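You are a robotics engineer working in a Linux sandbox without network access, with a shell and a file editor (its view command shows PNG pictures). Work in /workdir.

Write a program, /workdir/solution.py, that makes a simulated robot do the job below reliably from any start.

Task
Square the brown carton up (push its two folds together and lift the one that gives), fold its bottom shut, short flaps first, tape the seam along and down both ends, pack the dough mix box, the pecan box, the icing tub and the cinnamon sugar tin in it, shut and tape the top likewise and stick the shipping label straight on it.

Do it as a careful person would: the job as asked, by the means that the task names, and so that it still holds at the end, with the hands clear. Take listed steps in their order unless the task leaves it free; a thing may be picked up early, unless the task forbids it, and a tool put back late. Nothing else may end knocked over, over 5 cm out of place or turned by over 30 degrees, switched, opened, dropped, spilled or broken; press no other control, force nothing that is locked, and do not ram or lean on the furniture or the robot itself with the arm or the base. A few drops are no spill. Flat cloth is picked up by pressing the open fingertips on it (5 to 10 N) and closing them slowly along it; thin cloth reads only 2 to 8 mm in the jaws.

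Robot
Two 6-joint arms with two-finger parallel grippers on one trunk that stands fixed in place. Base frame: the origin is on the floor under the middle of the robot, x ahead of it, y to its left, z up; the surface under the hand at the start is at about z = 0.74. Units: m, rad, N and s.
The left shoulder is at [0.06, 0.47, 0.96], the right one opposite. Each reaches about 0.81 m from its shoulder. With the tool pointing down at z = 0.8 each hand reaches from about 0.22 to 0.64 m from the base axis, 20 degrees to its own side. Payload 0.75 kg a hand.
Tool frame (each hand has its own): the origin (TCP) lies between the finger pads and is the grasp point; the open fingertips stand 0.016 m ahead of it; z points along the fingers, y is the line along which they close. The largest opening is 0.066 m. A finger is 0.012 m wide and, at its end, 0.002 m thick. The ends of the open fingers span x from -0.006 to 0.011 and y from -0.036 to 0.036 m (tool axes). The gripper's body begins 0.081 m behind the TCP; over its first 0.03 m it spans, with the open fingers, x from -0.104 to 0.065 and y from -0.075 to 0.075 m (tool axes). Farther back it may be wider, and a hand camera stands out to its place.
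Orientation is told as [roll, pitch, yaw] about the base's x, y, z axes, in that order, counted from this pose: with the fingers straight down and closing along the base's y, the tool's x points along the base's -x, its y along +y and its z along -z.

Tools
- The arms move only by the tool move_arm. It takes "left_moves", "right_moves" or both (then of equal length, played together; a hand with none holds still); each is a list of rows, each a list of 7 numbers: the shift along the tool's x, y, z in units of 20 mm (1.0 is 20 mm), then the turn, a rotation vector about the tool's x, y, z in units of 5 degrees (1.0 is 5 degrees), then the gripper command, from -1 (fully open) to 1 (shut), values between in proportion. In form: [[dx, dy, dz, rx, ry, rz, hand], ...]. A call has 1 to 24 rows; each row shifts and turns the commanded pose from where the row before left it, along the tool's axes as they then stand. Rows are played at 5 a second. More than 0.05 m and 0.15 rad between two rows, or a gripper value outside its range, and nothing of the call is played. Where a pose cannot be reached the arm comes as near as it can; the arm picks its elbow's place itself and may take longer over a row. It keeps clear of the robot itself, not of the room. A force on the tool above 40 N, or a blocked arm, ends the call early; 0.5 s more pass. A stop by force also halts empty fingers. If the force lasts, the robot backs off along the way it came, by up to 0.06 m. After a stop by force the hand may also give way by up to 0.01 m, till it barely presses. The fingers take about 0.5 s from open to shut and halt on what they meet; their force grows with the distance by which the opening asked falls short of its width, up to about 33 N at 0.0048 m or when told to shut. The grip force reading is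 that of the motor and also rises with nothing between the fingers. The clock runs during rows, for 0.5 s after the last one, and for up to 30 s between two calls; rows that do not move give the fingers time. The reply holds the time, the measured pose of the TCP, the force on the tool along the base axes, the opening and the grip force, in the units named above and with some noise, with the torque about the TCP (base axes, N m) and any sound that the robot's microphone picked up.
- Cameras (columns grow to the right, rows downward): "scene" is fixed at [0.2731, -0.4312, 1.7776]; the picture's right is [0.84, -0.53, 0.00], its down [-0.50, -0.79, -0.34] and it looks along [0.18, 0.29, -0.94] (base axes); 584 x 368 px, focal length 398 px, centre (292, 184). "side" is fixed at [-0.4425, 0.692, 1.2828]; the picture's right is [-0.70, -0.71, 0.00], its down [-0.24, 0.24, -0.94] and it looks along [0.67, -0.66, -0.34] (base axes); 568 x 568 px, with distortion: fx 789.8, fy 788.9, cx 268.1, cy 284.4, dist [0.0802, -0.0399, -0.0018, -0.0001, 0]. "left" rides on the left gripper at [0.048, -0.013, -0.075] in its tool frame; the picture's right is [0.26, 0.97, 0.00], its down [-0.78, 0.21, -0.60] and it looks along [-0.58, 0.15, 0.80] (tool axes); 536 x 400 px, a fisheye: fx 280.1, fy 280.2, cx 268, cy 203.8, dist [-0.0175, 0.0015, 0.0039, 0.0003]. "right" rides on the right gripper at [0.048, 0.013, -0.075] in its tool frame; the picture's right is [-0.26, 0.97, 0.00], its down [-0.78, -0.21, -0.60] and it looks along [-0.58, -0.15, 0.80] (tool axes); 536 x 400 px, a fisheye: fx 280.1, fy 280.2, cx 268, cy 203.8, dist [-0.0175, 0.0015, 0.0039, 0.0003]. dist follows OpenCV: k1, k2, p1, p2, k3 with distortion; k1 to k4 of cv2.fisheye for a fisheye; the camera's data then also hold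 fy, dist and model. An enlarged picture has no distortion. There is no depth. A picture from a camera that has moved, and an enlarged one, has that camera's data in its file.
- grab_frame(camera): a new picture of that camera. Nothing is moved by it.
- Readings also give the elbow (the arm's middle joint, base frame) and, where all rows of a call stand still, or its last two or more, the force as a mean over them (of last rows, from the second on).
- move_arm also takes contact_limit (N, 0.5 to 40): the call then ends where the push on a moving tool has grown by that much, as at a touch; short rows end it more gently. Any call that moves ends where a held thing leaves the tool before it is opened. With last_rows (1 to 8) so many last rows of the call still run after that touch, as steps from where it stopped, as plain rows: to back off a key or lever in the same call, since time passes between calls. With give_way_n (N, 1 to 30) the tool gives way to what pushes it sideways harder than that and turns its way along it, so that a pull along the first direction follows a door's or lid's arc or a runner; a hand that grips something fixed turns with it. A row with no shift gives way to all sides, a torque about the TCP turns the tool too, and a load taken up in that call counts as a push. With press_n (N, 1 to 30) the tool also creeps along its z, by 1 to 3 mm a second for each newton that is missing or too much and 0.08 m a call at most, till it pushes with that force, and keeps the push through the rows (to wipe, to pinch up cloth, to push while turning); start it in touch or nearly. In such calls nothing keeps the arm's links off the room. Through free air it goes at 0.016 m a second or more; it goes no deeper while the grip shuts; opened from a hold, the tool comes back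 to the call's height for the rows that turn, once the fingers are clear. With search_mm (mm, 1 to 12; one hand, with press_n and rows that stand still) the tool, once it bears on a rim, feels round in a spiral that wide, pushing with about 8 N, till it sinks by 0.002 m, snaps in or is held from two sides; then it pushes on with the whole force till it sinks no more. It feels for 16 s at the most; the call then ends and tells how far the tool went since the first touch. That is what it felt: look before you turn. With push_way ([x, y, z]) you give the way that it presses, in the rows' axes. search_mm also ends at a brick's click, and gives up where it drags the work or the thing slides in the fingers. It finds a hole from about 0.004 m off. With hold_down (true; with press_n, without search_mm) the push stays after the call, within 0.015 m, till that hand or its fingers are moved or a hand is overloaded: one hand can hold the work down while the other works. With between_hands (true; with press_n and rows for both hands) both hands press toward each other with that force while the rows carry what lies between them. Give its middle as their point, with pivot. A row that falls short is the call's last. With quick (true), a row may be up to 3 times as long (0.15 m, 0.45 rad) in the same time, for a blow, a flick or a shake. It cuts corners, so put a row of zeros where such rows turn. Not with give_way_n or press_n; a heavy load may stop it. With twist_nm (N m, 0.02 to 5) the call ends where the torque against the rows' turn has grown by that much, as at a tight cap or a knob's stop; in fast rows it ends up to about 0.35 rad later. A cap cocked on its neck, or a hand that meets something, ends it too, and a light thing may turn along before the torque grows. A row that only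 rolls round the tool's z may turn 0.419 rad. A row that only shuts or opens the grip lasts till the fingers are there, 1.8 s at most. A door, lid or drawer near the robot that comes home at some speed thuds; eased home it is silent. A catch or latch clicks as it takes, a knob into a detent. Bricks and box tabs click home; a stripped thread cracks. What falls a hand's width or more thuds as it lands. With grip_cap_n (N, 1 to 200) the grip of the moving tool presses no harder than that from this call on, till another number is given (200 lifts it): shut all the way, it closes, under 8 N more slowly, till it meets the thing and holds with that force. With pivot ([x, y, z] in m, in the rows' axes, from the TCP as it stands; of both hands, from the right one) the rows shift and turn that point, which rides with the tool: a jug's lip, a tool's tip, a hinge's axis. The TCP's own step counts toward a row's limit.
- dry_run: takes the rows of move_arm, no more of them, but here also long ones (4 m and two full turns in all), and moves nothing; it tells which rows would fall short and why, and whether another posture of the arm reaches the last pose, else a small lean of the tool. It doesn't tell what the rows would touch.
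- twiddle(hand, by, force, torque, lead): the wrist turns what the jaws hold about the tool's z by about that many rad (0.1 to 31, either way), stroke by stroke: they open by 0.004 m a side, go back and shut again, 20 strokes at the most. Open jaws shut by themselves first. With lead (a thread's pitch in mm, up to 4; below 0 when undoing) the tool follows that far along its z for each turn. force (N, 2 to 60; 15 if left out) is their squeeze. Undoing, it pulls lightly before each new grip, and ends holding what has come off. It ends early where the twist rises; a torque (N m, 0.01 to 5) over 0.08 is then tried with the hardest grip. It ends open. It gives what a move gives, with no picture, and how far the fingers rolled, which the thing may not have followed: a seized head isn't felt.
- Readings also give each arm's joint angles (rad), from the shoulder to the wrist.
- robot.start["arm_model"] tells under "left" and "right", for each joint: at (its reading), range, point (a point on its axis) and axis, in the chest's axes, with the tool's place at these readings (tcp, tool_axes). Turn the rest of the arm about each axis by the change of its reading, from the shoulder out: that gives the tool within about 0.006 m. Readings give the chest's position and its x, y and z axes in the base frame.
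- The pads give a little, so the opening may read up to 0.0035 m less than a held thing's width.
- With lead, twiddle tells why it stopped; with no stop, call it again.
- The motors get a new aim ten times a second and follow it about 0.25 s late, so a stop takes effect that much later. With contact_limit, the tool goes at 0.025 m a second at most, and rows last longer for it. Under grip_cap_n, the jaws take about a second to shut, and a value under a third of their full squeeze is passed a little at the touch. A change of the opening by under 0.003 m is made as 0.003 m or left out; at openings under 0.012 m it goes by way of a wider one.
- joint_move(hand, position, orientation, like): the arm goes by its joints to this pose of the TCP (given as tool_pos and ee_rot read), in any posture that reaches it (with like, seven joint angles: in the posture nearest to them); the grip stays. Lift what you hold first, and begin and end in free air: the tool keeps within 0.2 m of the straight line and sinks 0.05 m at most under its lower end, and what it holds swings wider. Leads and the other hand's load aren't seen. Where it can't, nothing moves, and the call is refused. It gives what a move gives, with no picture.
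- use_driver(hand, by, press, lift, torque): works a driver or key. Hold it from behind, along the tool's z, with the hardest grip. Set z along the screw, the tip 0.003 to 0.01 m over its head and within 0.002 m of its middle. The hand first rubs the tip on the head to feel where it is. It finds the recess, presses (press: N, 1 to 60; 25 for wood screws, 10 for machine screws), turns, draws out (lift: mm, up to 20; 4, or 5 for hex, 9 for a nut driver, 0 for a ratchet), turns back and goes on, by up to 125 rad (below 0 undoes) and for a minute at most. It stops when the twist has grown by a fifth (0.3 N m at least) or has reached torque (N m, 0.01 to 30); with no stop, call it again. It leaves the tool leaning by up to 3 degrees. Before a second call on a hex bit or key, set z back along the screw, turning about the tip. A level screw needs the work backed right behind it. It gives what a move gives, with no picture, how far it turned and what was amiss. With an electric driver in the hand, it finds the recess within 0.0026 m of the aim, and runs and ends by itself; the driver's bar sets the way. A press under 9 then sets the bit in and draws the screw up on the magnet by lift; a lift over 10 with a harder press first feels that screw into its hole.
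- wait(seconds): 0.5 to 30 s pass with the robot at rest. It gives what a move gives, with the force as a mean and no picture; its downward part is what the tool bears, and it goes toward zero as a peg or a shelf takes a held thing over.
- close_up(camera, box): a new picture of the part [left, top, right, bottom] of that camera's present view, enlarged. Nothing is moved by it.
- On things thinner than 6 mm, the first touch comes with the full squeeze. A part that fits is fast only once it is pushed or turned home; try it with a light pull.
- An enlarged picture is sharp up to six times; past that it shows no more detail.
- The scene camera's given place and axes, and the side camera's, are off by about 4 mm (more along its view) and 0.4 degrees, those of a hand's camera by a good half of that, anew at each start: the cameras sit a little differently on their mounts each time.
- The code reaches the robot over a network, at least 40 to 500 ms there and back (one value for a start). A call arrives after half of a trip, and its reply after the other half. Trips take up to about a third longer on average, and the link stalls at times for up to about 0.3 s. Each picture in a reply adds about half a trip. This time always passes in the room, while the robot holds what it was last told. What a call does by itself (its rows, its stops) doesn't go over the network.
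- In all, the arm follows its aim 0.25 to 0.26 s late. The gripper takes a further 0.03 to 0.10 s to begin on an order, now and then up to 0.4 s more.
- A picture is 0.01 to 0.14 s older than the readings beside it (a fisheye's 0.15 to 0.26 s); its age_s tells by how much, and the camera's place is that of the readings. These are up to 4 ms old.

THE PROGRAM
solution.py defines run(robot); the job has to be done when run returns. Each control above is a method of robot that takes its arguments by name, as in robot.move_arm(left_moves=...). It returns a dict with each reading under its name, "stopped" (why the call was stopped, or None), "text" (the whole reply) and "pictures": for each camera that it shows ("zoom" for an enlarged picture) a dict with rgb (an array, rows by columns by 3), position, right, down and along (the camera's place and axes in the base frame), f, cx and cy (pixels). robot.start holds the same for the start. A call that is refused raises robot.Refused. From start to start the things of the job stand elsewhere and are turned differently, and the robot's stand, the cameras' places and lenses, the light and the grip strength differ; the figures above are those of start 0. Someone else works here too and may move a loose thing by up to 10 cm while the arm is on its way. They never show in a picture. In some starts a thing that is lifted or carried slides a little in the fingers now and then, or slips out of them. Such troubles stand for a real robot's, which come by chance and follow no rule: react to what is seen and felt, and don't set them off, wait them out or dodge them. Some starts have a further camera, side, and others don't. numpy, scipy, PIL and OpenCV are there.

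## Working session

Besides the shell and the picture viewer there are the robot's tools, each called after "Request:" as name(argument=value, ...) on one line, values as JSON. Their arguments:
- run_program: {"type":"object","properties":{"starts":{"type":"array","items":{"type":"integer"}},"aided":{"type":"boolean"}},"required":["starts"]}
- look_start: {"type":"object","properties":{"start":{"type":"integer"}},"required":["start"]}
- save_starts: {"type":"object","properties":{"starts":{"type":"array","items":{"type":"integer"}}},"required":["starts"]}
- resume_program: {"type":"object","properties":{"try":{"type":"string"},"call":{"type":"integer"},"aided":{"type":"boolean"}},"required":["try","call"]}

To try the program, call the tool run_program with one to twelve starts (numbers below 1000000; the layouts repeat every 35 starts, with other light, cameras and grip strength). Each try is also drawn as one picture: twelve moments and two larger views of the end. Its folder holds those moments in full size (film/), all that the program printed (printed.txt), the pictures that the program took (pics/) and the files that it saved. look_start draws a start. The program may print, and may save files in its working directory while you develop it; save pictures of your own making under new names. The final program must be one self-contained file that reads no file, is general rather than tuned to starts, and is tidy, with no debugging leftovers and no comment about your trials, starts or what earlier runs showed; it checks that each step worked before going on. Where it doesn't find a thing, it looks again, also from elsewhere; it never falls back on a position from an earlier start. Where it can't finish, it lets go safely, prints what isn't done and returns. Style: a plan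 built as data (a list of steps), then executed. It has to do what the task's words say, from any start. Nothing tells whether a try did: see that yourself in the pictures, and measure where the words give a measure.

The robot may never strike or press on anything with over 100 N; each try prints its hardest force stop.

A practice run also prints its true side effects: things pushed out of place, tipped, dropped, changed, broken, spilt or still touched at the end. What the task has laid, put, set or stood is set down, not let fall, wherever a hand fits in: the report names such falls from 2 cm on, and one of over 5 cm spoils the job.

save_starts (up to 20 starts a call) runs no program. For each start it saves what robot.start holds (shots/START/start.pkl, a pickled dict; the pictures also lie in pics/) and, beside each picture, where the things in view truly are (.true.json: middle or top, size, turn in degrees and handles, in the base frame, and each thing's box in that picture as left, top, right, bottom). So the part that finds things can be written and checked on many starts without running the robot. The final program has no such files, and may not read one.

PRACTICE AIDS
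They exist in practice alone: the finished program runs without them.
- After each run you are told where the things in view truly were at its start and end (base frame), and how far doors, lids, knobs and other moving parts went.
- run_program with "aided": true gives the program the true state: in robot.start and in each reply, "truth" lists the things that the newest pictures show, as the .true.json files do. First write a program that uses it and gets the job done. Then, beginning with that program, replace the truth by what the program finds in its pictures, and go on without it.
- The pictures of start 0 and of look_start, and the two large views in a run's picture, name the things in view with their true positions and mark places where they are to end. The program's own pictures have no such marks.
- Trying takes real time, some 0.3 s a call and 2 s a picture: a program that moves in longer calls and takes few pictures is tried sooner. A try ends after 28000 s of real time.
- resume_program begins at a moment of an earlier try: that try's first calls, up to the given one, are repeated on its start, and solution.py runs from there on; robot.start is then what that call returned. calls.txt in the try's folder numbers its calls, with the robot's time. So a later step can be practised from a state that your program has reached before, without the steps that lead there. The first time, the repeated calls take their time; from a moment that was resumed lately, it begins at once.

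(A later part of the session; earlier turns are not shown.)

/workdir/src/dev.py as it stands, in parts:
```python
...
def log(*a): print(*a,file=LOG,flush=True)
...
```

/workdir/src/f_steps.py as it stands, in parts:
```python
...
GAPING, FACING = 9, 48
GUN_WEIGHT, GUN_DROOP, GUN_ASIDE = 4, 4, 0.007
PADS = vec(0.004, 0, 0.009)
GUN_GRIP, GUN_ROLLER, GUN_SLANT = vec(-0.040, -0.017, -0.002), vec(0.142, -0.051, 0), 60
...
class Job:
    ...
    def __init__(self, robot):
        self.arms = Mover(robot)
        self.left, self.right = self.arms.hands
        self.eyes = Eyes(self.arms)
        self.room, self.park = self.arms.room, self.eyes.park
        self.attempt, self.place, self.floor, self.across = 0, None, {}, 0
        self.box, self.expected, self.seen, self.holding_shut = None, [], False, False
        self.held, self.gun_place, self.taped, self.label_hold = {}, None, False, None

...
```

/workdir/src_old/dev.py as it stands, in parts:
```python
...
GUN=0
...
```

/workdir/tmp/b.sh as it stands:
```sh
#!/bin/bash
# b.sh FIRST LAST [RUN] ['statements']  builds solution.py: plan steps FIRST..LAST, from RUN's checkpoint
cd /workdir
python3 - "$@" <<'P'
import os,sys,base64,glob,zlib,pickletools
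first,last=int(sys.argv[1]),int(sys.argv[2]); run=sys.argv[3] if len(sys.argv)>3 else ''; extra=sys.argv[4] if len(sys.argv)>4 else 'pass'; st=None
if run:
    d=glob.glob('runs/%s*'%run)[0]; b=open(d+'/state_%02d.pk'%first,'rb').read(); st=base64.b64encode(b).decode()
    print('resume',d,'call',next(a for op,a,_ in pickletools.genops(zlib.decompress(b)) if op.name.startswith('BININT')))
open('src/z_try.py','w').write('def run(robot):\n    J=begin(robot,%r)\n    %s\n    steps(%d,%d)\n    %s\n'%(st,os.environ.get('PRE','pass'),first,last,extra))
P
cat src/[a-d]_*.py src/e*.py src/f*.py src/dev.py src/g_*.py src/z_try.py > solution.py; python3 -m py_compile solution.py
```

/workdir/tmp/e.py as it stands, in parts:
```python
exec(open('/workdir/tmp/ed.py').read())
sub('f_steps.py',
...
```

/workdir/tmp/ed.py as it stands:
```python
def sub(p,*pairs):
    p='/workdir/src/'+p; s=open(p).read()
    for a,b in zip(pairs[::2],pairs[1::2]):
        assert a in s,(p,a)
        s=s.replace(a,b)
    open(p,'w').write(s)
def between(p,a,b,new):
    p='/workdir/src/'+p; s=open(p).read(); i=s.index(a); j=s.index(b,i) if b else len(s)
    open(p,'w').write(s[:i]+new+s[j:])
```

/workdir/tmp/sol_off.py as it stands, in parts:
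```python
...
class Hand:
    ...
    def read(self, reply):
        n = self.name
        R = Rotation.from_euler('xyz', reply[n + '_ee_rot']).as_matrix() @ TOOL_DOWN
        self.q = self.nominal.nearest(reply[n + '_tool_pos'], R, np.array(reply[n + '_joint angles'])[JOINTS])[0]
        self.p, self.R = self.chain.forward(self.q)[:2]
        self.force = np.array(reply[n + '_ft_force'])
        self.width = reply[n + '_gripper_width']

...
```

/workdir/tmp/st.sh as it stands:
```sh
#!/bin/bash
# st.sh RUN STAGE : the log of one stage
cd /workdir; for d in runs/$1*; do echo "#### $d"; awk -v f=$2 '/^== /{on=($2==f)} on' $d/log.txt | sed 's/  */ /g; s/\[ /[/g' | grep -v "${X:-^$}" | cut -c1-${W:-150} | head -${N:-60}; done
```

```bash
cd /workdir; sed -n 500,522p src/f_steps.py; sed -n 668,850p src/f_steps.py
```

```text
        self.model(box, {NEAR: 90, FAR: 35})
        see('released')
        self.hold_shut(0.035)
        self.go(right, [closer.poses[9], closer.poses[10]], step=0.015)
        self.holding_shut = True
        see('held')

    def hold_shut(self, aside):
        """Press both long flaps down with the left hand's two fingertips, coming from the side of one that stands up."""
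        box, left = self.box, self.left

        def straddle(lean, along):
            R = frame(leaning(box.u, lean), x=box.u)
            return [holding(box.at(along, part * aside, up), R, OPEN)
                    for part, up in ((1, 0.095), (0.9, 0.055), (0.35, 0.038), (0, 0.02), (0, 0.002))]

        way = self.arms.choose(left, straddle, choices((50, 56, 44), (0.045, 0.06)), ignore=('flaps',), touch=('carton',), gap=0.01)
        self.arms.enter(way)
        self.go(left, way.poses[1:], step=0.01)
        self.go(left, way.poses[-1].but(-0.008 * UP, push=-14 * UP), step=0.005)
        self.model(box, dict.fromkeys(SIDES, 90))

    def splay(self):
        see('packed', 'scene')

    def take_gun(self):
        """Lift the tape gun by its handle, and keep in mind where it belongs."""
        def plan(foot, facing):
            def path(skew, roll, slant):
                R = turn(UP, facing + skew) @ turn(vec(1, 0, 0), roll) @ gun_grasp(slant)
                down = holding(foot + turn(UP, facing) @ GUN_GRIP + 0.029 * UP, R, jaw(0.05), offset=PADS)
                return [down.but(0.09 * UP, grip=OPEN), down.but(0.05 * UP), down, down.but(0.04 * UP, grip=SHUT),
                        down.but(0.16 * UP, grip=SHUT)]

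            return self.arms.choose(hand, path, choices((0, -7, 7, -14, 14), (0, -6, 6), (15, 5)), touch=('table', GUN.name), gap=0.01)

        hand, grasp = self.right, gun_grasp(GUN_SLANT)
        way = self.reach_for(hand, GUN, plan)
        note('gun', way)
        self.gun_place = self.gun_place or (*self.eyes.places[GUN.name], way)
        self.go(hand, way.poses[1:3], step=0.01)
        self.arms.settle(hand)
        self.arms.play({hand: [hand.goal.but(grip=SHUT)] * 6}, grip_cap_n=200)
        self.check_grip(hand, GUN, 0.023)
        self.go(hand, way.poses[3:], step=0.012)
        del self.room[GUN.name]
        self.held[hand] = GUN, grasp
        hand.carry(np.column_stack([(GUN_BALLS[:, :3] - GUN_GRIP) @ grasp + PADS, GUN_BALLS[:, 3]]), GUN_WEIGHT,
                   (GUN_ROLLER - GUN_GRIP) @ grasp + PADS)

    def fetch_gun(self):
        """Take the tape gun, and let it swing in the fingers till it hangs against its stop."""
        arms, hand = self.arms, self.right
        if self.taped or hand.weight:
            return
        self.take_gun()
        self.go(hand, hand.goal.but(0.14 * UP, R=hand.goal.R @ turn(vec(0, 1, 0), 35)))
        arms.play({hand: [hand.goal] * 10}, grip_cap_n=14)
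        arms.grip(hand, SHUT, grip_cap_n=200)
        self.check_grip(hand, GUN, 0.023)
        see('gun', P=hand.p)

    def tape(self):
        """Hold the long flaps shut, and run the gun up one end, along the seam and down the other end."""
        arms, left, right = self.arms, self.left, self.right
        if self.taped:
            return
        if not self.holding_shut:
            self.look()
            self.hold_shut(0)
            self.holding_shut = True
        box = self.box
        u, v, end, shift = box.u, box.v, HALF_LONG + 0.014, GUN_ASIDE * box.v
        idle, asides, snug = [], [0.011, -0.022, 0.033, -0.044, 0.022], right.width

        def fingertip(lean, away):
            toward = heading(box.facing + away)
            R = frame(leaning(toward, lean), x=toward)
            return [holding(box.at(0.06, 0.064, up), R, SHUT) for up in (0.04, -0.002)]

        def roller(along, up, tilt, push=NO_PUSH):
            R = turn(u, -GUN_DROOP) @ frame(-v, x=turn(v, tilt) @ -UP) @ gun_grasp(GUN_SLANT)
            return holding(box.at(along, 0, up) + shift, R, SHUT, push, right.point)

        def on_top(along):
            return along, 0.014, np.interp(along, (-end, -0.04, 0.08), (first, middle, -30))

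        def stroke(*tilts):
            nonlocal first, middle, last
            first, middle, last = tilts
            return ([roller(-end - 0.005, 0.028, first), roller(-end - 0.025, 0.01, first), roller(-end - 0.025, -0.038, first),
                     roller(-end + 0.02, -0.038, first)] + [roller(*on_top(a)) for a in np.linspace(-0.11, end + 0.015, 7)]
                    + [roller(end, 0, last), roller(end - 0.02, -0.045, last), roller(end + 0.03, -0.045, last + 15),
                       roller(end + 0.06, 0.05, last + 25)])

        def press(station, push, follow=0.8):
            """Press the roller on at a station and tell whether tape was drawn.

            The track follows the surface, but draws back when the gun begins to prise the fingers apart.
            """
            arms.heard = ''
            self.go(right, roller(*station, push), step=0.006, spin=3)
            prised = right.width - snug - 0.0012
            shift[:] -= follow * unit(push) * (4 * prised if prised > 0 else unit(push) @ right.lag())
            drawn = arms.heard.count('rip')
            tell('%.3f %.3f' % station[:2])
            if follow and push[2] < 0 and right.working()[2] < box.c[2] - 0.004:
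                raise Unfinished('the roller has slipped off the carton')
            return drawn

        def lay(stations, push, enough=np.inf):
            """Roll along stations; where no tape is drawn for a while, go back and try beside the track."""
            while stations:
                idle.append(stations.pop(0))
                if press(idle[-1], push):
                    idle[:-1], enough = [], enough - 1
                elif len(idle) > 3 and enough > 0:
                    if not asides:
                        raise Unfinished('the tape does not stick')
                    self.go(right, right.goal.but(-0.008 * unit(push), push=NO_PUSH), step=0.006)
                    shift[:] += asides.pop(0) * v
                    self.go(right, roller(*idle[0]).but(-0.008 * unit(push)), step=0.01)
                    stations[:0], idle[:] = idle, []

        first = middle = last = 0
        rules = dict(ignore=('flaps', 'carton'))
        bracer = arms.choose(left, fingertip, choices((48, 42, 55), (45, 55, 35, 65)), gap=0.005, **rules)
        runner = arms.choose(right, stroke, choices((4, -4, -12), (-15, -22), (-70, -62)), width=0.022, **rules)
        note('tape', bracer, runner)
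        stroke(*runner.option)
        arms.enter(runner)
        self.go(right, runner.poses[0])
        arms.settle(right)
        self.go(right, runner.poses[1:3], step=0.015)
        self.go(left, left.goal.but(push=-50 * UP - 2 * u))
        reached = arms.feel(right, u, 0.06)
        if reached is None:
            raise Unfinished('the roller does not meet the carton')
        shift += u * (reached - 0.025)
        lay([(-end, -0.038, first)] * 4, 9.5 * u, 1)
        idle.clear()
        lay([(-end, up, first) for up in (-0.029, -0.02, -0.01, 0)], 9.5 * u, 1)
        wall = right.working() @ u
        for _ in range(5):
            press((-end + 0.004, 0.018, first), 4 * u, 0)
            if right.working() @ u > wall + 0.012:
                break
            shift[2] += 0.004
        press((-end + 0.018, 0.019, first), u, 0)
        press(on_top(-0.118), -22 * UP + u)
        idle.clear()
        lay([on_top(along) for along in np.arange(-0.118, -0.03, 0.014)], -22 * UP)
        self.holding_shut = False
        self.go(left, left.goal.but(0.05 * UP, push=NO_PUSH), step=0.015)
        arms.grip(left, SHUT)
        self.go(left, bracer.poses, step=0.015)
        lay([on_top(along) for along in np.arange(-0.022, 0.07, 0.014)], -22 * UP)
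        self.go(left, left.goal.but(push=-50 * UP + 2 * u))
        for along in np.arange(0.07, 0.17, 0.006):
            press(on_top(along), -22 * UP, 0)
            if right.lag()[2] > 0.005:
                break
            shift[2] -= 0.5 * right.lag()[2]
        drawn = sum(press((along, up, tilt), push, 0) for up, tilt, push in (
            (0.008, -40, -10 * UP - 2 * u), (0.004, -50, -4 * UP - 4 * u), (0.002, -60, -7 * u)))
        drawn += sum(press((along, 0.002, last), -9.5 * u) for _ in range(2))
        idle.clear()
        lay([(along, up, last) for up in (0.002, -0.008, -0.018, -0.026)], -9.5 * u, 2 - drawn)
        self.taped = True
        self.go(right, [roller(along + out, up, tilt) for out, up, tilt in (
            (0.02, -0.026, last), (0.04, -0.026, -50), (0.06, -0.02, -45), (0.07, 0.09, -45))], step=0.012)
        self.go(left, bracer.poses[0].but(0.05 * UP), step=0.015)
        tell('off')
        self.park(left)

    def return_gun(self):
        """Lay the tape gun back where it was taken from."""
        def back():
            foot, facing = self.eyes.again(GUN, hand)
            return np.linalg.norm(foot - self.gun_place[0]) < 0.035 and heading(facing) @ heading(self.gun_place[1]) > 0.92

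        arms, hand = self.arms, self.right
        if not self.gun_place:
            return
        if not hand.weight and not back():
            self.take_gun()
        if hand.weight:
            way = self.gun_place[2]
            arms.travel(hand, way.q[4])
            self.go(hand, way.poses[3], step=0.01)
            arms.go(hand, way.poses[2].but(0.003 * UP, grip=SHUT), step=0.005)
            hand.carry()
            arms.grip(hand, jaw(0.05))
            self.go(hand, way.poses[1::-1], step=0.01)
            if not back():
                raise Unfinished('the tape gun does not lie in its place')
        log('   gun back', self.eyes.places[GUN.name][0] - self.gun_place[0], self.eyes.places[GUN.name][1] - self.gun_place[1])
        self.gun_place = None

    def check_tape(self):
        self.taped = False
        if not self.eyes.taped(self.look()):
            raise Unfinished('the seam is not taped all along')

    def fetch_label(self):
        """Pinch the label's free end with the left hand, and peel it off the feeder."""
```

```bash
cd /workdir; tmp/st.sh 132 18 | cut -c1-200 | tail -n +50 | head -90; cat src/g_plan.py src/h_run.py
```

```text
tape l (48,45) m1.96 | r (4,-15,-70) m1.98
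-0.136 -0.038 #978 vuz[14 -116 -38] lag[-7 -18 0] w22.9 GUN-12,-185,94/t86 cin31,-60,-69/0 dou-52,-49,-70/0 ici-39,54,-75/0 pec37,48,-78/0
-0.136 -0.038 #979 vuz[13 -114 -40] lag[-6 -6 2] w23.1 *rip GUN-14,-181,93/t87
-0.136 -0.038 #980 vuz[13 -114 -40] lag[-6 -6 2] w23.1 
-0.136 -0.038 #981 vuz[13 -114 -40] lag[-6 -6 2] w23.1 
-0.136 -0.029 #982 vuz[11 -112 -33] lag[-4 -9 4] w23.3 GUN-15,-180,100/t86
-0.136 -0.020 #983 vuz[11 -112 -25] lag[-4 -10 5] w23.3 GUN-14,-181,108/t86
-0.136 -0.010 #984 vuz[11 -111 -16] lag[-4 -11 6] w23.3 GUN-14,-181,117/t86
-0.136 0.000 #985 vuz[12 -112 -5] lag[-5 -12 5] w23.3 GUN-13,-181,127/t86
-0.136 -0.029 #988 vuz[25 -113 -33] lag[-7 -12 4] w23.1 GUN-2,-182,97/t86
-0.136 -0.020 #989 vuz[22 -113 -26] lag[-4 -12 6] w23.1 GUN-3,-181,104/t86
-0.136 -0.010 #990 vuz[22 -113 -16] lag[-4 -13 6] w23.1 *rip GUN-3,-181,114/t86


TAPING = (Job.look,), (Job.fetch_gun,), (Job.tape,), (Job.return_gun,), (Job.check_tape,)
PLAN = [('look round', (Job.survey,)),
        *(('set the %s aside' % good.name, (Job.relay, good)) for good in GOODS),
        ('square the carton', (Job.line_up,), (Job.unfold,), (Job.overbend,)),
        ('stand it bottom up', (Job.stand_up,)),
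        ('fold the bottom', (Job.straighten, 0.03), (Job.fold_short,), (Job.fold_long,)),
        ('tape the bottom', *TAPING),
        ('turn the carton to face the robot', (Job.swivel,)),
        ('lay it on its side', (Job.tip_over,)),
        ('stand it top up', (Job.stand_up,)),
        ('open the top wide', (Job.straighten, 0.02), (Job.splay,)),
        *(('pack the %s' % good.name, (Job.pack, good)) for good in GOODS),
        ('fold the top', (Job.straighten, 0.02), (Job.fold_short,), (Job.fold_long,)),
        ('tape the top', *TAPING),
        ('stick the label on', (Job.fetch_label,), (Job.lay_label,)),
        ('press the label down', (Job.smooth_label,)),
        ('take the hands away', (Job.let_go,))]


def run(robot):
    job = Job(robot)
    for k, (name, *steps) in enumerate(PLAN):
        mishap = job.carry_out(steps)
        if mishap:
            job.carry_out(PLAN[-1][1:])
            print('Could not %s: %s.' % (name, mishap))
            print('Not done: %s.' % '; '.join(stage[0] for stage in PLAN[k:-1] or PLAN[k:]))
            return
    print('The carton is packed, taped and labelled.')
```

```bash
cd /workdir; N=200 tmp/st.sh 132 18 | cut -c1-130 | tail -n +60 | head -80; cat tmp/st.sh
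```

```text
-0.136 -0.020 #989 vuz[22 -113 -26] lag[-4 -12 6] w23.1 GUN-3,-181,104/t86
-0.136 -0.010 #990 vuz[22 -113 -16] lag[-4 -13 6] w23.1 *rip GUN-3,-181,114/t86
-0.136 0.000 #991 vuz[22 -112 -7] lag[-4 -13 7] w23.1 GUN-3,-181,124/t85
-0.132 0.018 #992 vuz[19 -114 12] lag[-1 -8 6] w23.1 *rip GUN-7,-184,141/t85
-0.132 0.018 #993 vuz[18 -113 15] lag[0 -9 7] w23.1 GUN-8,-183,145/t85
-0.132 0.018 #994 vuz[19 -111 21] lag[-1 -11 5] w23.1 GUN-8,-182,150/t86
-0.132 0.018 #995 vuz[19 -111 23] lag[-1 -11 7] w22.7 GUN-7,-181,151/t86
-0.132 0.018 #996 vuz[21 -107 29] lag[-3 -15 5] w21.8 GUN-7,-175,154/t86
-0.118 0.019 #997 vuz[17 -104 33] lag[1 -4 6] w21.8 GUN-11,-171,159/t85
-0.118 0.014 #998 vuz[13 -106 26] lag[5 -2 8] w21.8 GUN-13,-164,157/t85
-0.118 0.014 #999 vuz[13 -108 26] lag[5 1 2] w21.8 GUN-14,-164,156/t85
-0.104 0.014 #1000 vuz[12 -103 26] lag[6 9 1] w21.8 GUN-17,-150,159/t86
-0.090 0.014 #1001 vuz[13 -89 26] lag[5 9 0] w21.8 GUN-16,-129,161/t86
-0.076 0.014 #1002 vuz[14 -74 26] lag[4 8 0] w21.8 GUN-14,-108,162/t86
-0.118 0.014 #1005 vuz[-5 -114 24] lag[1 6 1] w22.1 GUN-36,-168,154/t85
-0.104 0.014 #1006 vuz[-10 -103 24] lag[6 9 0] w22.1 GUN-38,-148,157/t85
-0.090 0.014 #1007 vuz[-9 -88 25] lag[5 8 0] w22.1 GUN-36,-127,160/t85
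-0.076 0.014 #1008 vuz[-9 -74 25] lag[5 8 0] w21.8 GUN-37,-107,162/t85
-0.118 0.014 #1011 vuz[29 -112 24] lag[0 4 1] w21.8 *rip GUN-3,-167,154/t85
-0.104 0.014 #1012 vuz[23 -104 24] lag[6 10 0] w22.1 *rip GUN-6,-149,158/t85
-0.090 0.014 #1013 vuz[24 -88 24] lag[5 8 0] w21.8 GUN-5,-127,160/t85
-0.076 0.014 #1014 vuz[24 -74 24] lag[5 8 0] w21.8 *rip GUN-5,-108,162/t84
-0.062 0.014 #1015 vuz[24 -59 24] lag[5 7 0] w21.8 *rip GUN-4,-86,164/t84
-0.048 0.014 #1016 vuz[25 -45 24] lag[4 7 0] w21.8 GUN-4,-65,165/t84
-0.034 0.014 #1017 vuz[25 -29 24] lag[4 6 0] w21.8 *rip GUN-3,-45,165/t84
-0.022 0.014 #1021 vuz[26 -16 24] lag[3 4 0] w21.8 *rip Fb90 GUN-2,-29,166/t84
-0.008 0.014 #1022 vuz[24 -2 24] lag[5 4 0] w21.8 GUN-3,-10,166/t84
0.006 0.014 #1023 vuz[24 14 23] lag[5 2 0] w21.8 *rip GUN-4,9,166/t84
0.020 0.014 #1024 vuz[24 24 21] lag[5 7 3] w22.1 GUN-2,24,165/t84
0.034 0.014 #1025 vuz[22 38 17] lag[7 6 4] w22.7 *rip GUN-3,43,163/t85
0.048 0.014 #1026 vuz[22 48 15] lag[7 10 3] w22.9 GUN-2,58,162/t85
0.062 0.014 #1027 vuz[24 64 15] lag[5 8 1] w22.9 *rip GUN0,79,161/t85
0.070 0.014 #1029 vuz[23 71 14] lag[6 9 1] w22.9 GUN1,88,160/t85
0.076 0.014 #1030 vuz[23 78 14] lag[6 8 1] w22.9 GUN0,97,159/t86
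0.082 0.014 #1031 vuz[23 83 14] lag[6 9 1] w22.9 *rip GUN1,104,159/t85
0.088 0.014 #1032 vuz[23 88 13] lag[6 10 1] w22.9 GUN0,109,159/t85
0.094 0.014 #1033 vuz[23 94 13] lag[6 11 0] w22.9 GUN1,115,159/t85
0.100 0.014 #1034 vuz[23 99 13] lag[6 11 0] w23.1 *rip GUN1,120,159/t85
0.106 0.014 #1035 vuz[23 106 13] lag[6 11 0] w23.1 GUN1,127,159/t85
0.112 0.014 #1036 vuz[24 111 13] lag[5 11 0] w23.1 GUN2,132,158/t85
0.118 0.014 #1037 vuz[24 117 13] lag[5 12 0] w23.1 GUN2,138,158/t85
0.124 0.014 #1038 vuz[24 123 13] lag[5 11 0] w23.1 *rip GUN2,144,158/t85
0.130 0.014 #1039 vuz[24 128 13] lag[5 12 0] w23.1 GUN3,149,158/t84
0.136 0.014 #1040 vuz[24 136 12] lag[5 10 0] w23.1 GUN3,157,158/t84
0.142 0.014 #1041 vuz[17 164 -6] lag[12 -12 18] w21.8 GUN-2,179,136/t85
0.142 0.008 #1042 vuz[22 150 -6] lag[7 2 13] w21.8 GUN2,192,129/t87
0.142 0.004 #1043 vuz[25 138 -5] lag[4 14 8] w21.8 GUN6,206,119/t88
0.142 0.002 #1044 vuz[28 134 -6] lag[1 19 7] w22.1 GUN10,223,102/t90
0.142 0.002 #1045 vuz[30 130 -8] lag[-1 23 9] w23.1 *rip GUN15,235,81/t91
0.142 0.002 #1046 vuz[30 130 -8] lag[-1 23 9] w23.1 
0.142 0.002 #1047 vuz[30 130 -8] lag[-1 23 9] w23.1 
0.142 -0.008 #1048 vuz[29 130 -17] lag[0 23 7] w23.1 *rip GUN14,237,70/t90
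0.142 -0.018 #1049 vuz[30 130 -26] lag[-1 24 6] w23.1 GUN15,236,61/t90
0.142 -0.026 #1050 vuz[30 130 -33] lag[-1 24 6] w23.1 GUN15,236,54/t90
off #1052 vuz[26 225 82] lag[3 -1 7] w22.9 *snap GUN6,282,207/t87
 gun back [0.0057 -0.003 0. ] -0.10000000000000053
 Carton [0.448 -0.178 50.24 90. 90. 90. 90. ] [0.83 0.02 0.07] | BOX503,-122,797/y-42/t90 lw91
 seam 99999999996210000000000 99999999999999999999999 99999999999999999999999
#!/bin/bash
# st.sh RUN STAGE : the log of one stage
cd /workdir; for d in runs/$1*; do echo "#### $d"; awk -v f=$2 '/^== /{on=($2==f)} on' $d/log.txt | sed 's/  */ /g; s/\[ /[/g' | grep -v "${X:-^$}" | cut -c1-${W:-150} | head -${N:-60}; done
```

View /workdir/runs/132_start135/film.png

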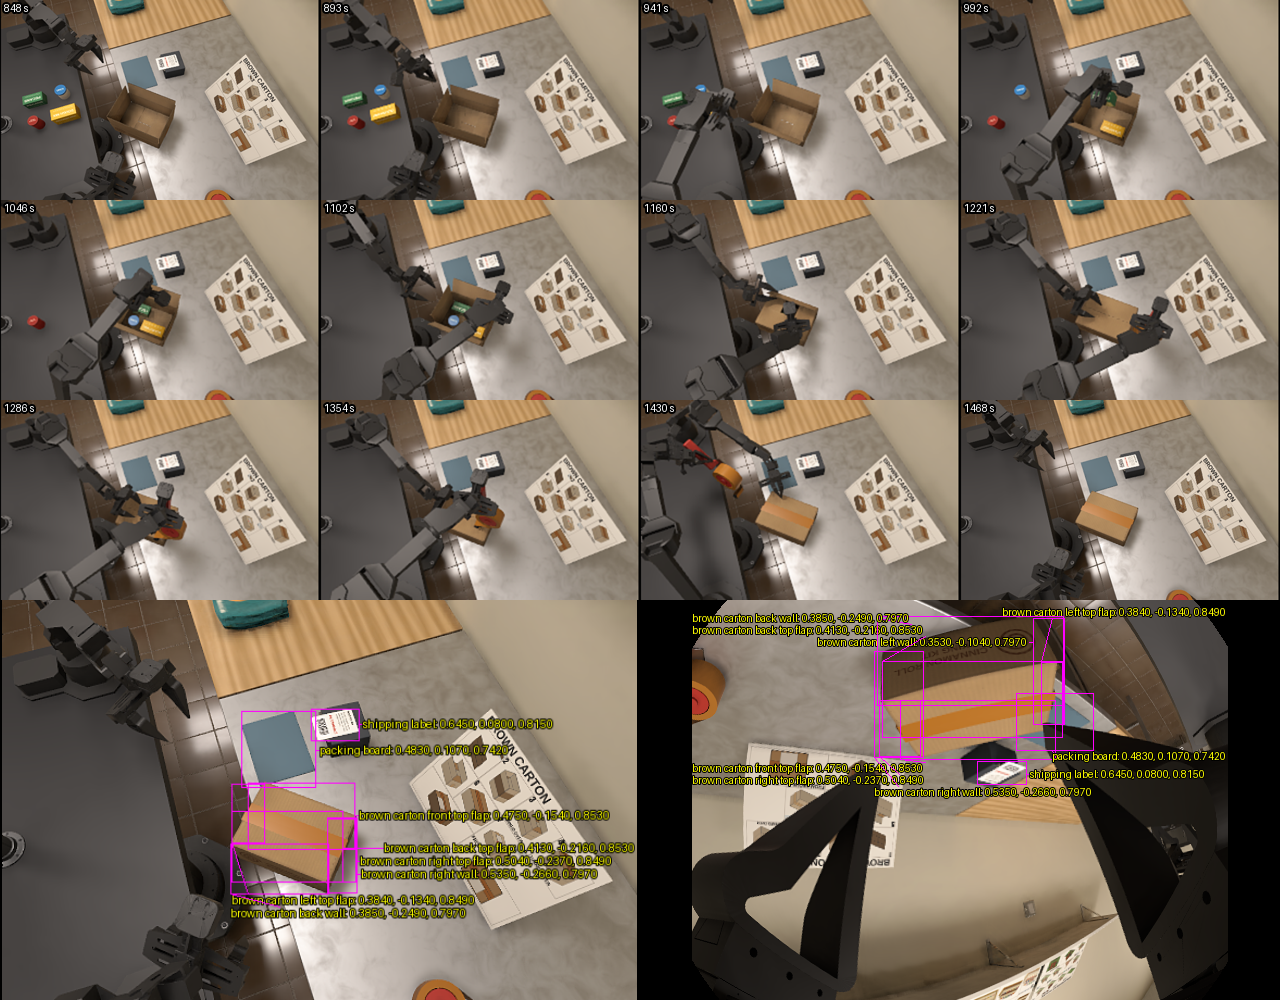

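```bash
cd /workdir; cat > tmp/t_lat.py <<'E'
import re,glob,numpy as np,sys
for d in sorted(glob.glob('runs/1[1-9]*')):
    try: L=open(d+'/log.txt').read().split('\n')
    except: continue
    out=[];cur=None
    for l in L:
        if l.startswith('tape l'): cur={'wall':None,'top':None,'mid':None,'far':None}; out.append(cur)
        m=re.match(r'\s*(-?[\d.]+) (-?[\d.]+) #\d+ vuz\[\s*(-?\d+)\s+(-?\d+)\s+(-?\d+)\].*?w([\d.]+).*GUN(-?\d+),(-?\d+),(-?\d+)/t(\d+)',l)
        if m and cur is not None:
            a,u,v,_,_,w,gv,_,_,t=map(float,m.groups())
            k='wall' if (a,u)==(-0.136,-0.029) else 'top' if a==-0.104 else 'mid' if a==0.02 else 'far' if (a>0.11 and u==-0.018) else None
            if k and cur[k] is None: cur[k]='v%3d g%3d t%2d r%3d w%.0f'%(v,gv,t,gv-142*np.cos(np.radians(t)),w)
    for c in out:
        if c['wall']: print(d[5:].ljust(13),' | '.join(str(c[k]) for k in c))
E
python3 tmp/t_lat.py; grep -n "GUN" src/dev.py | cut -c1-260
```

```text
113_start102  v  5 g  0 t90 r  0 w23 | None | v  4 g -5 t90 r -5 w22 | v 10 g  2 t92 r  6 w23
113_start102  v  5 g  4 t92 r  8 w23 | None | v  5 g  0 t90 r  0 w22 | v 10 g  8 t93 r 15 w23
113_start104  v  7 g -5 t88 r -9 w23 | None | v  4 g-13 t89 r-15 w22 | None
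113_start104  v  6 g -7 t87 r-14 w23 | None | v 16 g -3 t87 r-10 w22 | v 22 g  4 t93 r 11 w23
113_start106  v -3 g  4 t94 r 13 w23 | None | v -7 g -5 t93 r  2 w22 | v -3 g  1 t93 r  8 w23
124_start58   v  6 g -2 t91 r  0 w23 | None | v  4 g -7 t90 r -7 w22 | v  9 g  2 t93 r  9 w23
124_start67   v  8 g  3 t90 r  2 w23 | None | v  2 g -5 t89 r -7 w22 | v  9 g  2 t93 r  9 w23
124_start67   v  5 g  0 t90 r  0 w23 | None | v  5 g -4 t90 r -4 w22 | v 11 g  3 t93 r 10 w23
125_start58   v  7 g -2 t90 r -2 w23 | None | v  5 g -6 t90 r -6 w22 | v 10 g  1 t93 r  8 w23
128_start115  v  8 g  4 t88 r  0 w23 | None | v 15 g  6 t89 r  3 w22 | v 20 g 11 t92 r 15 w23
128_start115  v  6 g  4 t89 r  1 w23 | None | v  5 g -3 t89 r -5 w22 | v  9 g  1 t92 r  5 w23
128_start125  v  8 g -3 t90 r -3 w23 | None | v  2 g-11 t90 r-11 w22 | v  9 g -2 t92 r  2 w23
128_start125  v  8 g -4 t90 r -4 w23 | None | v  2 g-10 t90 r-10 w22 | v 10 g -1 t94 r  8 w22
128_start128  v  9 g  1 t91 r  3 w22 | None | v  3 g -7 t91 r -4 w22 | v 10 g  3 t93 r 10 w22
128_start128  v  9 g -2 t90 r -2 w22 | None | v  3 g-10 t90 r-10 w22 | v  8 g -2 t93 r  5 w22
128_start128  v  9 g -2 t90 r -2 w22 | None | v  3 g -9 t90 r -9 w22 | v 10 g -1 t93 r  6 w22
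128_start140  v  9 g  5 t90 r  4 w23 | None | v  3 g -2 t90 r -2 w22 | v  9 g  7 t93 r 14 w22
128_start140  v  8 g  4 t90 r  3 w22 | None | v  3 g -3 t90 r -3 w22 | v 11 g  8 t94 r 17 w22
129_start112  v 10 g  0 t93 r  7 w23 | None | v-10 g-20 t92 r-15 w22 | v -2 g -6 t94 r  3 w23
129_start112  v  8 g -6 t91 r -3 w23 | None | v  4 g -9 t90 r -9 w22 | v 11 g  3 t93 r 10 w23
129_start128  v  8 g -2 t90 r -2 w22 | None | v  3 g -8 t90 r -8 w22 | v 10 g  1 t93 r  8 w22
129_start128  v  7 g -4 t90 r -4 w22 | None | v  3 g-10 t89 r-12 w22 | v 10 g  0 t93 r  7 w22
129_start132  v  9 g -3 t89 r -5 w23 | None | v  2 g-12 t89 r-14 w22 | v  8 g -5 t91 r -2 w23
129_start132  v  5 g -8 t88 r-12 w23 | None | v 16 g  0 t89 r -2 w22 | v 23 g  9 t92 r 13 w23
129_start135  v 10 g-16 t86 r-25 w23 | None | v 14 g-11 t86 r-20 w22 | v 30 g  8 t95 r 20 w24
129_start135  v 10 g-15 t84 r-29 w24 | None | None | None
129_start135  v  8 g-17 t87 r-24 w24 | None | None | None
129_start135  v  4 g-18 t89 r-20 w24 | None | None | None
129_start136  v  7 g -3 t88 r -7 w23 | None | None | None
129_start136  v  6 g -3 t88 r -7 w23 | None | None | None
129_start145  v  8 g  7 t92 r 11 w23 | None | v  2 g -1 t92 r  3 w22 | v  7 g  8 t93 r 15 w22
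131_start135  v  8 g-17 t85 r-29 w24 | v 26 g-10 t83 r-27 w22 | None | None
131_start135  v 28 g  1 t86 r -8 w24 | v 27 g -6 t87 r-13 w22 | v 24 g -3 t87 r-10 w22 | v 32 g-10 t101 r 17 w27
132_start135  v 11 g-15 t86 r-24 w23 | v  1 g-27 t85 r-39 w22 | None | None
132_start135  v 11 g-15 t86 r-24 w23 | v 12 g-17 t86 r-26 w22 | v 24 g -2 t84 r-16 w22 | v 30 g 15 t90 r 14 w23
18:        elif "gun" in n and isinstance(J.box,Carton) and (t['tilt'] or len(J.right.load)): o.append('GUN%.0f,%.0f,%.0f/t%s'%(*((np.array(t['centre'])-J.box.c)@J.box.R*1000),t['tilt']))
```

```bash
cd /workdir; python3 - <<'E'
exec(open('/workdir/tmp/ed.py').read())
sub('f_steps.py',
"GUN_WEIGHT, GUN_DROOP, GUN_ASIDE = 4, 4, 0.007\n","GUN_WEIGHT, GUN_DROOP, GUN_SEARCH = 4, 6, (0.011, 0.011, -0.033, -0.011, 0.022)\n",
"self.attempt, self.place, self.floor, self.across = 0, None, {}, 0","self.attempt, self.place, self.floor, self.across, self.track = 0, None, {}, 0, 0.008",
"HALF_LONG + 0.014, GUN_ASIDE * box.v","HALF_LONG + 0.014, self.track * box.v",
"idle, asides, snug = [], [0.011, -0.022, 0.033, -0.044, 0.022], right.width","idle, asides, snug = [], list(GUN_SEARCH), right.width",
"                    idle[:-1], enough = [], enough - 1\n","                    idle[:-1], asides[:], enough, self.track = [], GUN_SEARCH, enough - 1, shift @ v\n")
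E
tmp/b.sh 0 21; cp solution.py tmp/sol_off.py; cat tmp/tp.txt; echo; cat tmp/pre.txt; echo; cat tmp/off.py | head -90
```

```text
rng=np.random.default_rng(s)
for h in (0.937,0.853):
  for rep in range(4):
    d=(rng.uniform(-0.01,0.03),rng.uniform(-0.015,0.015),rng.uniform(-4,8)); J.holding_shut=J.taped=False; J.gun_place=None
    for k in J.arms.hands: k.carry(); put(k,Pose(*k.chain.forward(PARK)[:2],OPEN),PARK)
    E.find(GUN); stood(h,(90,90,90,90),d); J.seen=True; n=len(OUT); J.hold_shut(0); J.holding_shut=True; J.fetch_gun(); J.tape(); OUT[n:]=[o.split('),',1)[-1].split(',(')[-1] for o in OUT[n:] if o[:4]=='tape']

J.floor={J.left:0,J.right:0}; J.seen=True
ws=J.slidings()
if ws: J.box=ws[0].option[1][-1]
try:
    squared(); J.seen=True; J.stand_up(); OUT[:]=[o[-4:] if o[0]!='!' else o for o in OUT]
except Unfinished as e: OUT.append('SQ UNF '+str(e))

# offline kinematic run over layouts:  [S='[..]'] [V=1] python3 tmp/off.py 'statements'   (J has the layout's inventory)
import sys,pickle,os,time
os.chdir('/workdir/tmp'); open('log.txt','w').close()
exec(open(os.environ.get('SOL','../solution.py')).read())
VERB=int(os.environ.get('V',0)); OUT=[]
def log(*a):
    if VERB: print(*a)
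    elif a and str(a[0]).startswith('   ') and os.environ.get('WHY'): OUT.append('\n'+' '.join(map(str,a)))
def see(*a,**k): pass
tell=see
if os.environ.get("GOAL"): log=lambda *a: OUT.append(" ".join(map(str,a))) if "goal" in str(a[0]) else None
def note(tag,*ways): OUT.append(tag+' '+','.join('%s%.1f'%(short(w.option),w.merit) for w in ways))
APART=[9,'']
def put(h,pose,q):
    h.goal,h.goal_q,h.p,h.R,h.q=pose,q,pose.p,pose.R,q; h.width=max(0,(1-pose.grip)*0.033)
def play(A,paths,**o):
    A.heard+=' rip'
    for k in range(len(next(iter(paths.values())))):
        for h,P in paths.items():
            q,room=h.chain.nearest(P[k].p,P[k].R,h.q)
            if room<0.02 or abs(q[4])<0.12 or np.abs(q-h.q).max()>0.7: OUT.append('!%s room%.2f q%s'%(h.name[0],room,np.round(q/DEG).astype(int)))
            put(h,P[k],q)
        (a,ra),(b,rb)=(balls(h,h.q,h.width) for h in A.hands)
        d=(np.linalg.norm(a[:,None]-b,axis=-1)-ra[:,None]-rb).min()
        if d<APART[0]: APART[:]=d,' '.join('%s:%d'%(f.name,f.lineno) for f in traceback.extract_stack()[2:5])
def jump(A,h,q):
    p,R,_,_=h.chain.forward(q); put(h,Pose(p,R,h.goal.grip),q); return True
def feel(A,h,w,m,*a,**k):
    d=min(m*0.42,max(0,tip(h)[2]-TABLE)) if w[2]<0 else m*0.42
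    A.go(h,h.goal.but(w*d)); return d
_rip=Job.go
Arms.play=play; Arms.jump=jump; Arms.take=lambda A,r:None; Arms.wait=lambda *a:None; Arms.feel=feel
class Rb:
    start=pickle.load(open('../shots/24/start.pkl','rb'))
    def wait(**k): pass
Cameras.look=lambda *a,**k:None
def watch(E,point,radius,free):
    E.park(*free)
    for h in free: E.peek(h,point,0.46,h.side*vec(130,115,145))
Eyes.watch=watch; Job.check_grip=lambda *a:None
def carton(E,free,*priors): E.watch(priors[0].middle(),0.3,free); return copy.copy(priors[0])
Eyes.carton=carton; Eyes.taped=lambda *a:True; Eyes.label=lambda E,e,f,d:(e,f)
def find(E,thing,*a,**k): return E.note(thing,*E.places[thing.name])
Eyes.find=find
def squared():
    J.unfold(); J.box.angle=92; J.park(*J.arms.hands); J.room['carton']=J.box.walls(); OUT.clear(); APART[:]=9,''
def stood(h=0.937,a=(0,0,0,0),d=(0,0,0)): J.model(Carton(vec(*J.place,h)+(*d[:2],0),FACING+d[2],a))
INV=pickle.load(open('inv.pkl','rb'))
for s in eval(os.environ.get('S','range(35)')):
    OUT.clear(); APART[:]=9,''; t=time.time(); J=Job(Rb); E=J.eyes; E.places=dict(INV[s]); E.edge=max(E.places.pop('edge'),E.places['carton'][0][0]-0.21)
    E.places.setdefault('tape gun',None); E.places['tape gun']=E.places['tape gun'] or (vec(0.5,-0.7,TABLE),0)
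    E.furnish(); J.park(*J.arms.hands)
    for th in (FLAT,GUN,FEEDER,*GOODS): E.find(th)
    E.note_board(); foot,facing=E.places["carton"]; J.box=Sleeve(foot+0.085*heading(facing+90),facing,2); J.place=eval(os.environ.get('PL','np.clip(E.edge+0.015+0.1,0.39,0.46),-0.184'))
    if not os.environ.get('GOODS'):
        for g in GOODS: E.note(g,g.waiting,60)
    try: exec(sys.argv[1])
    except Unfinished as e: OUT.append('UNF '+str(e))
    print(s,' '.join(OUT)[:int(os.environ.get('W',300))],'|%.0f %s %.0fs'%(APART[0]*1000,APART[1],time.time()-t))
```

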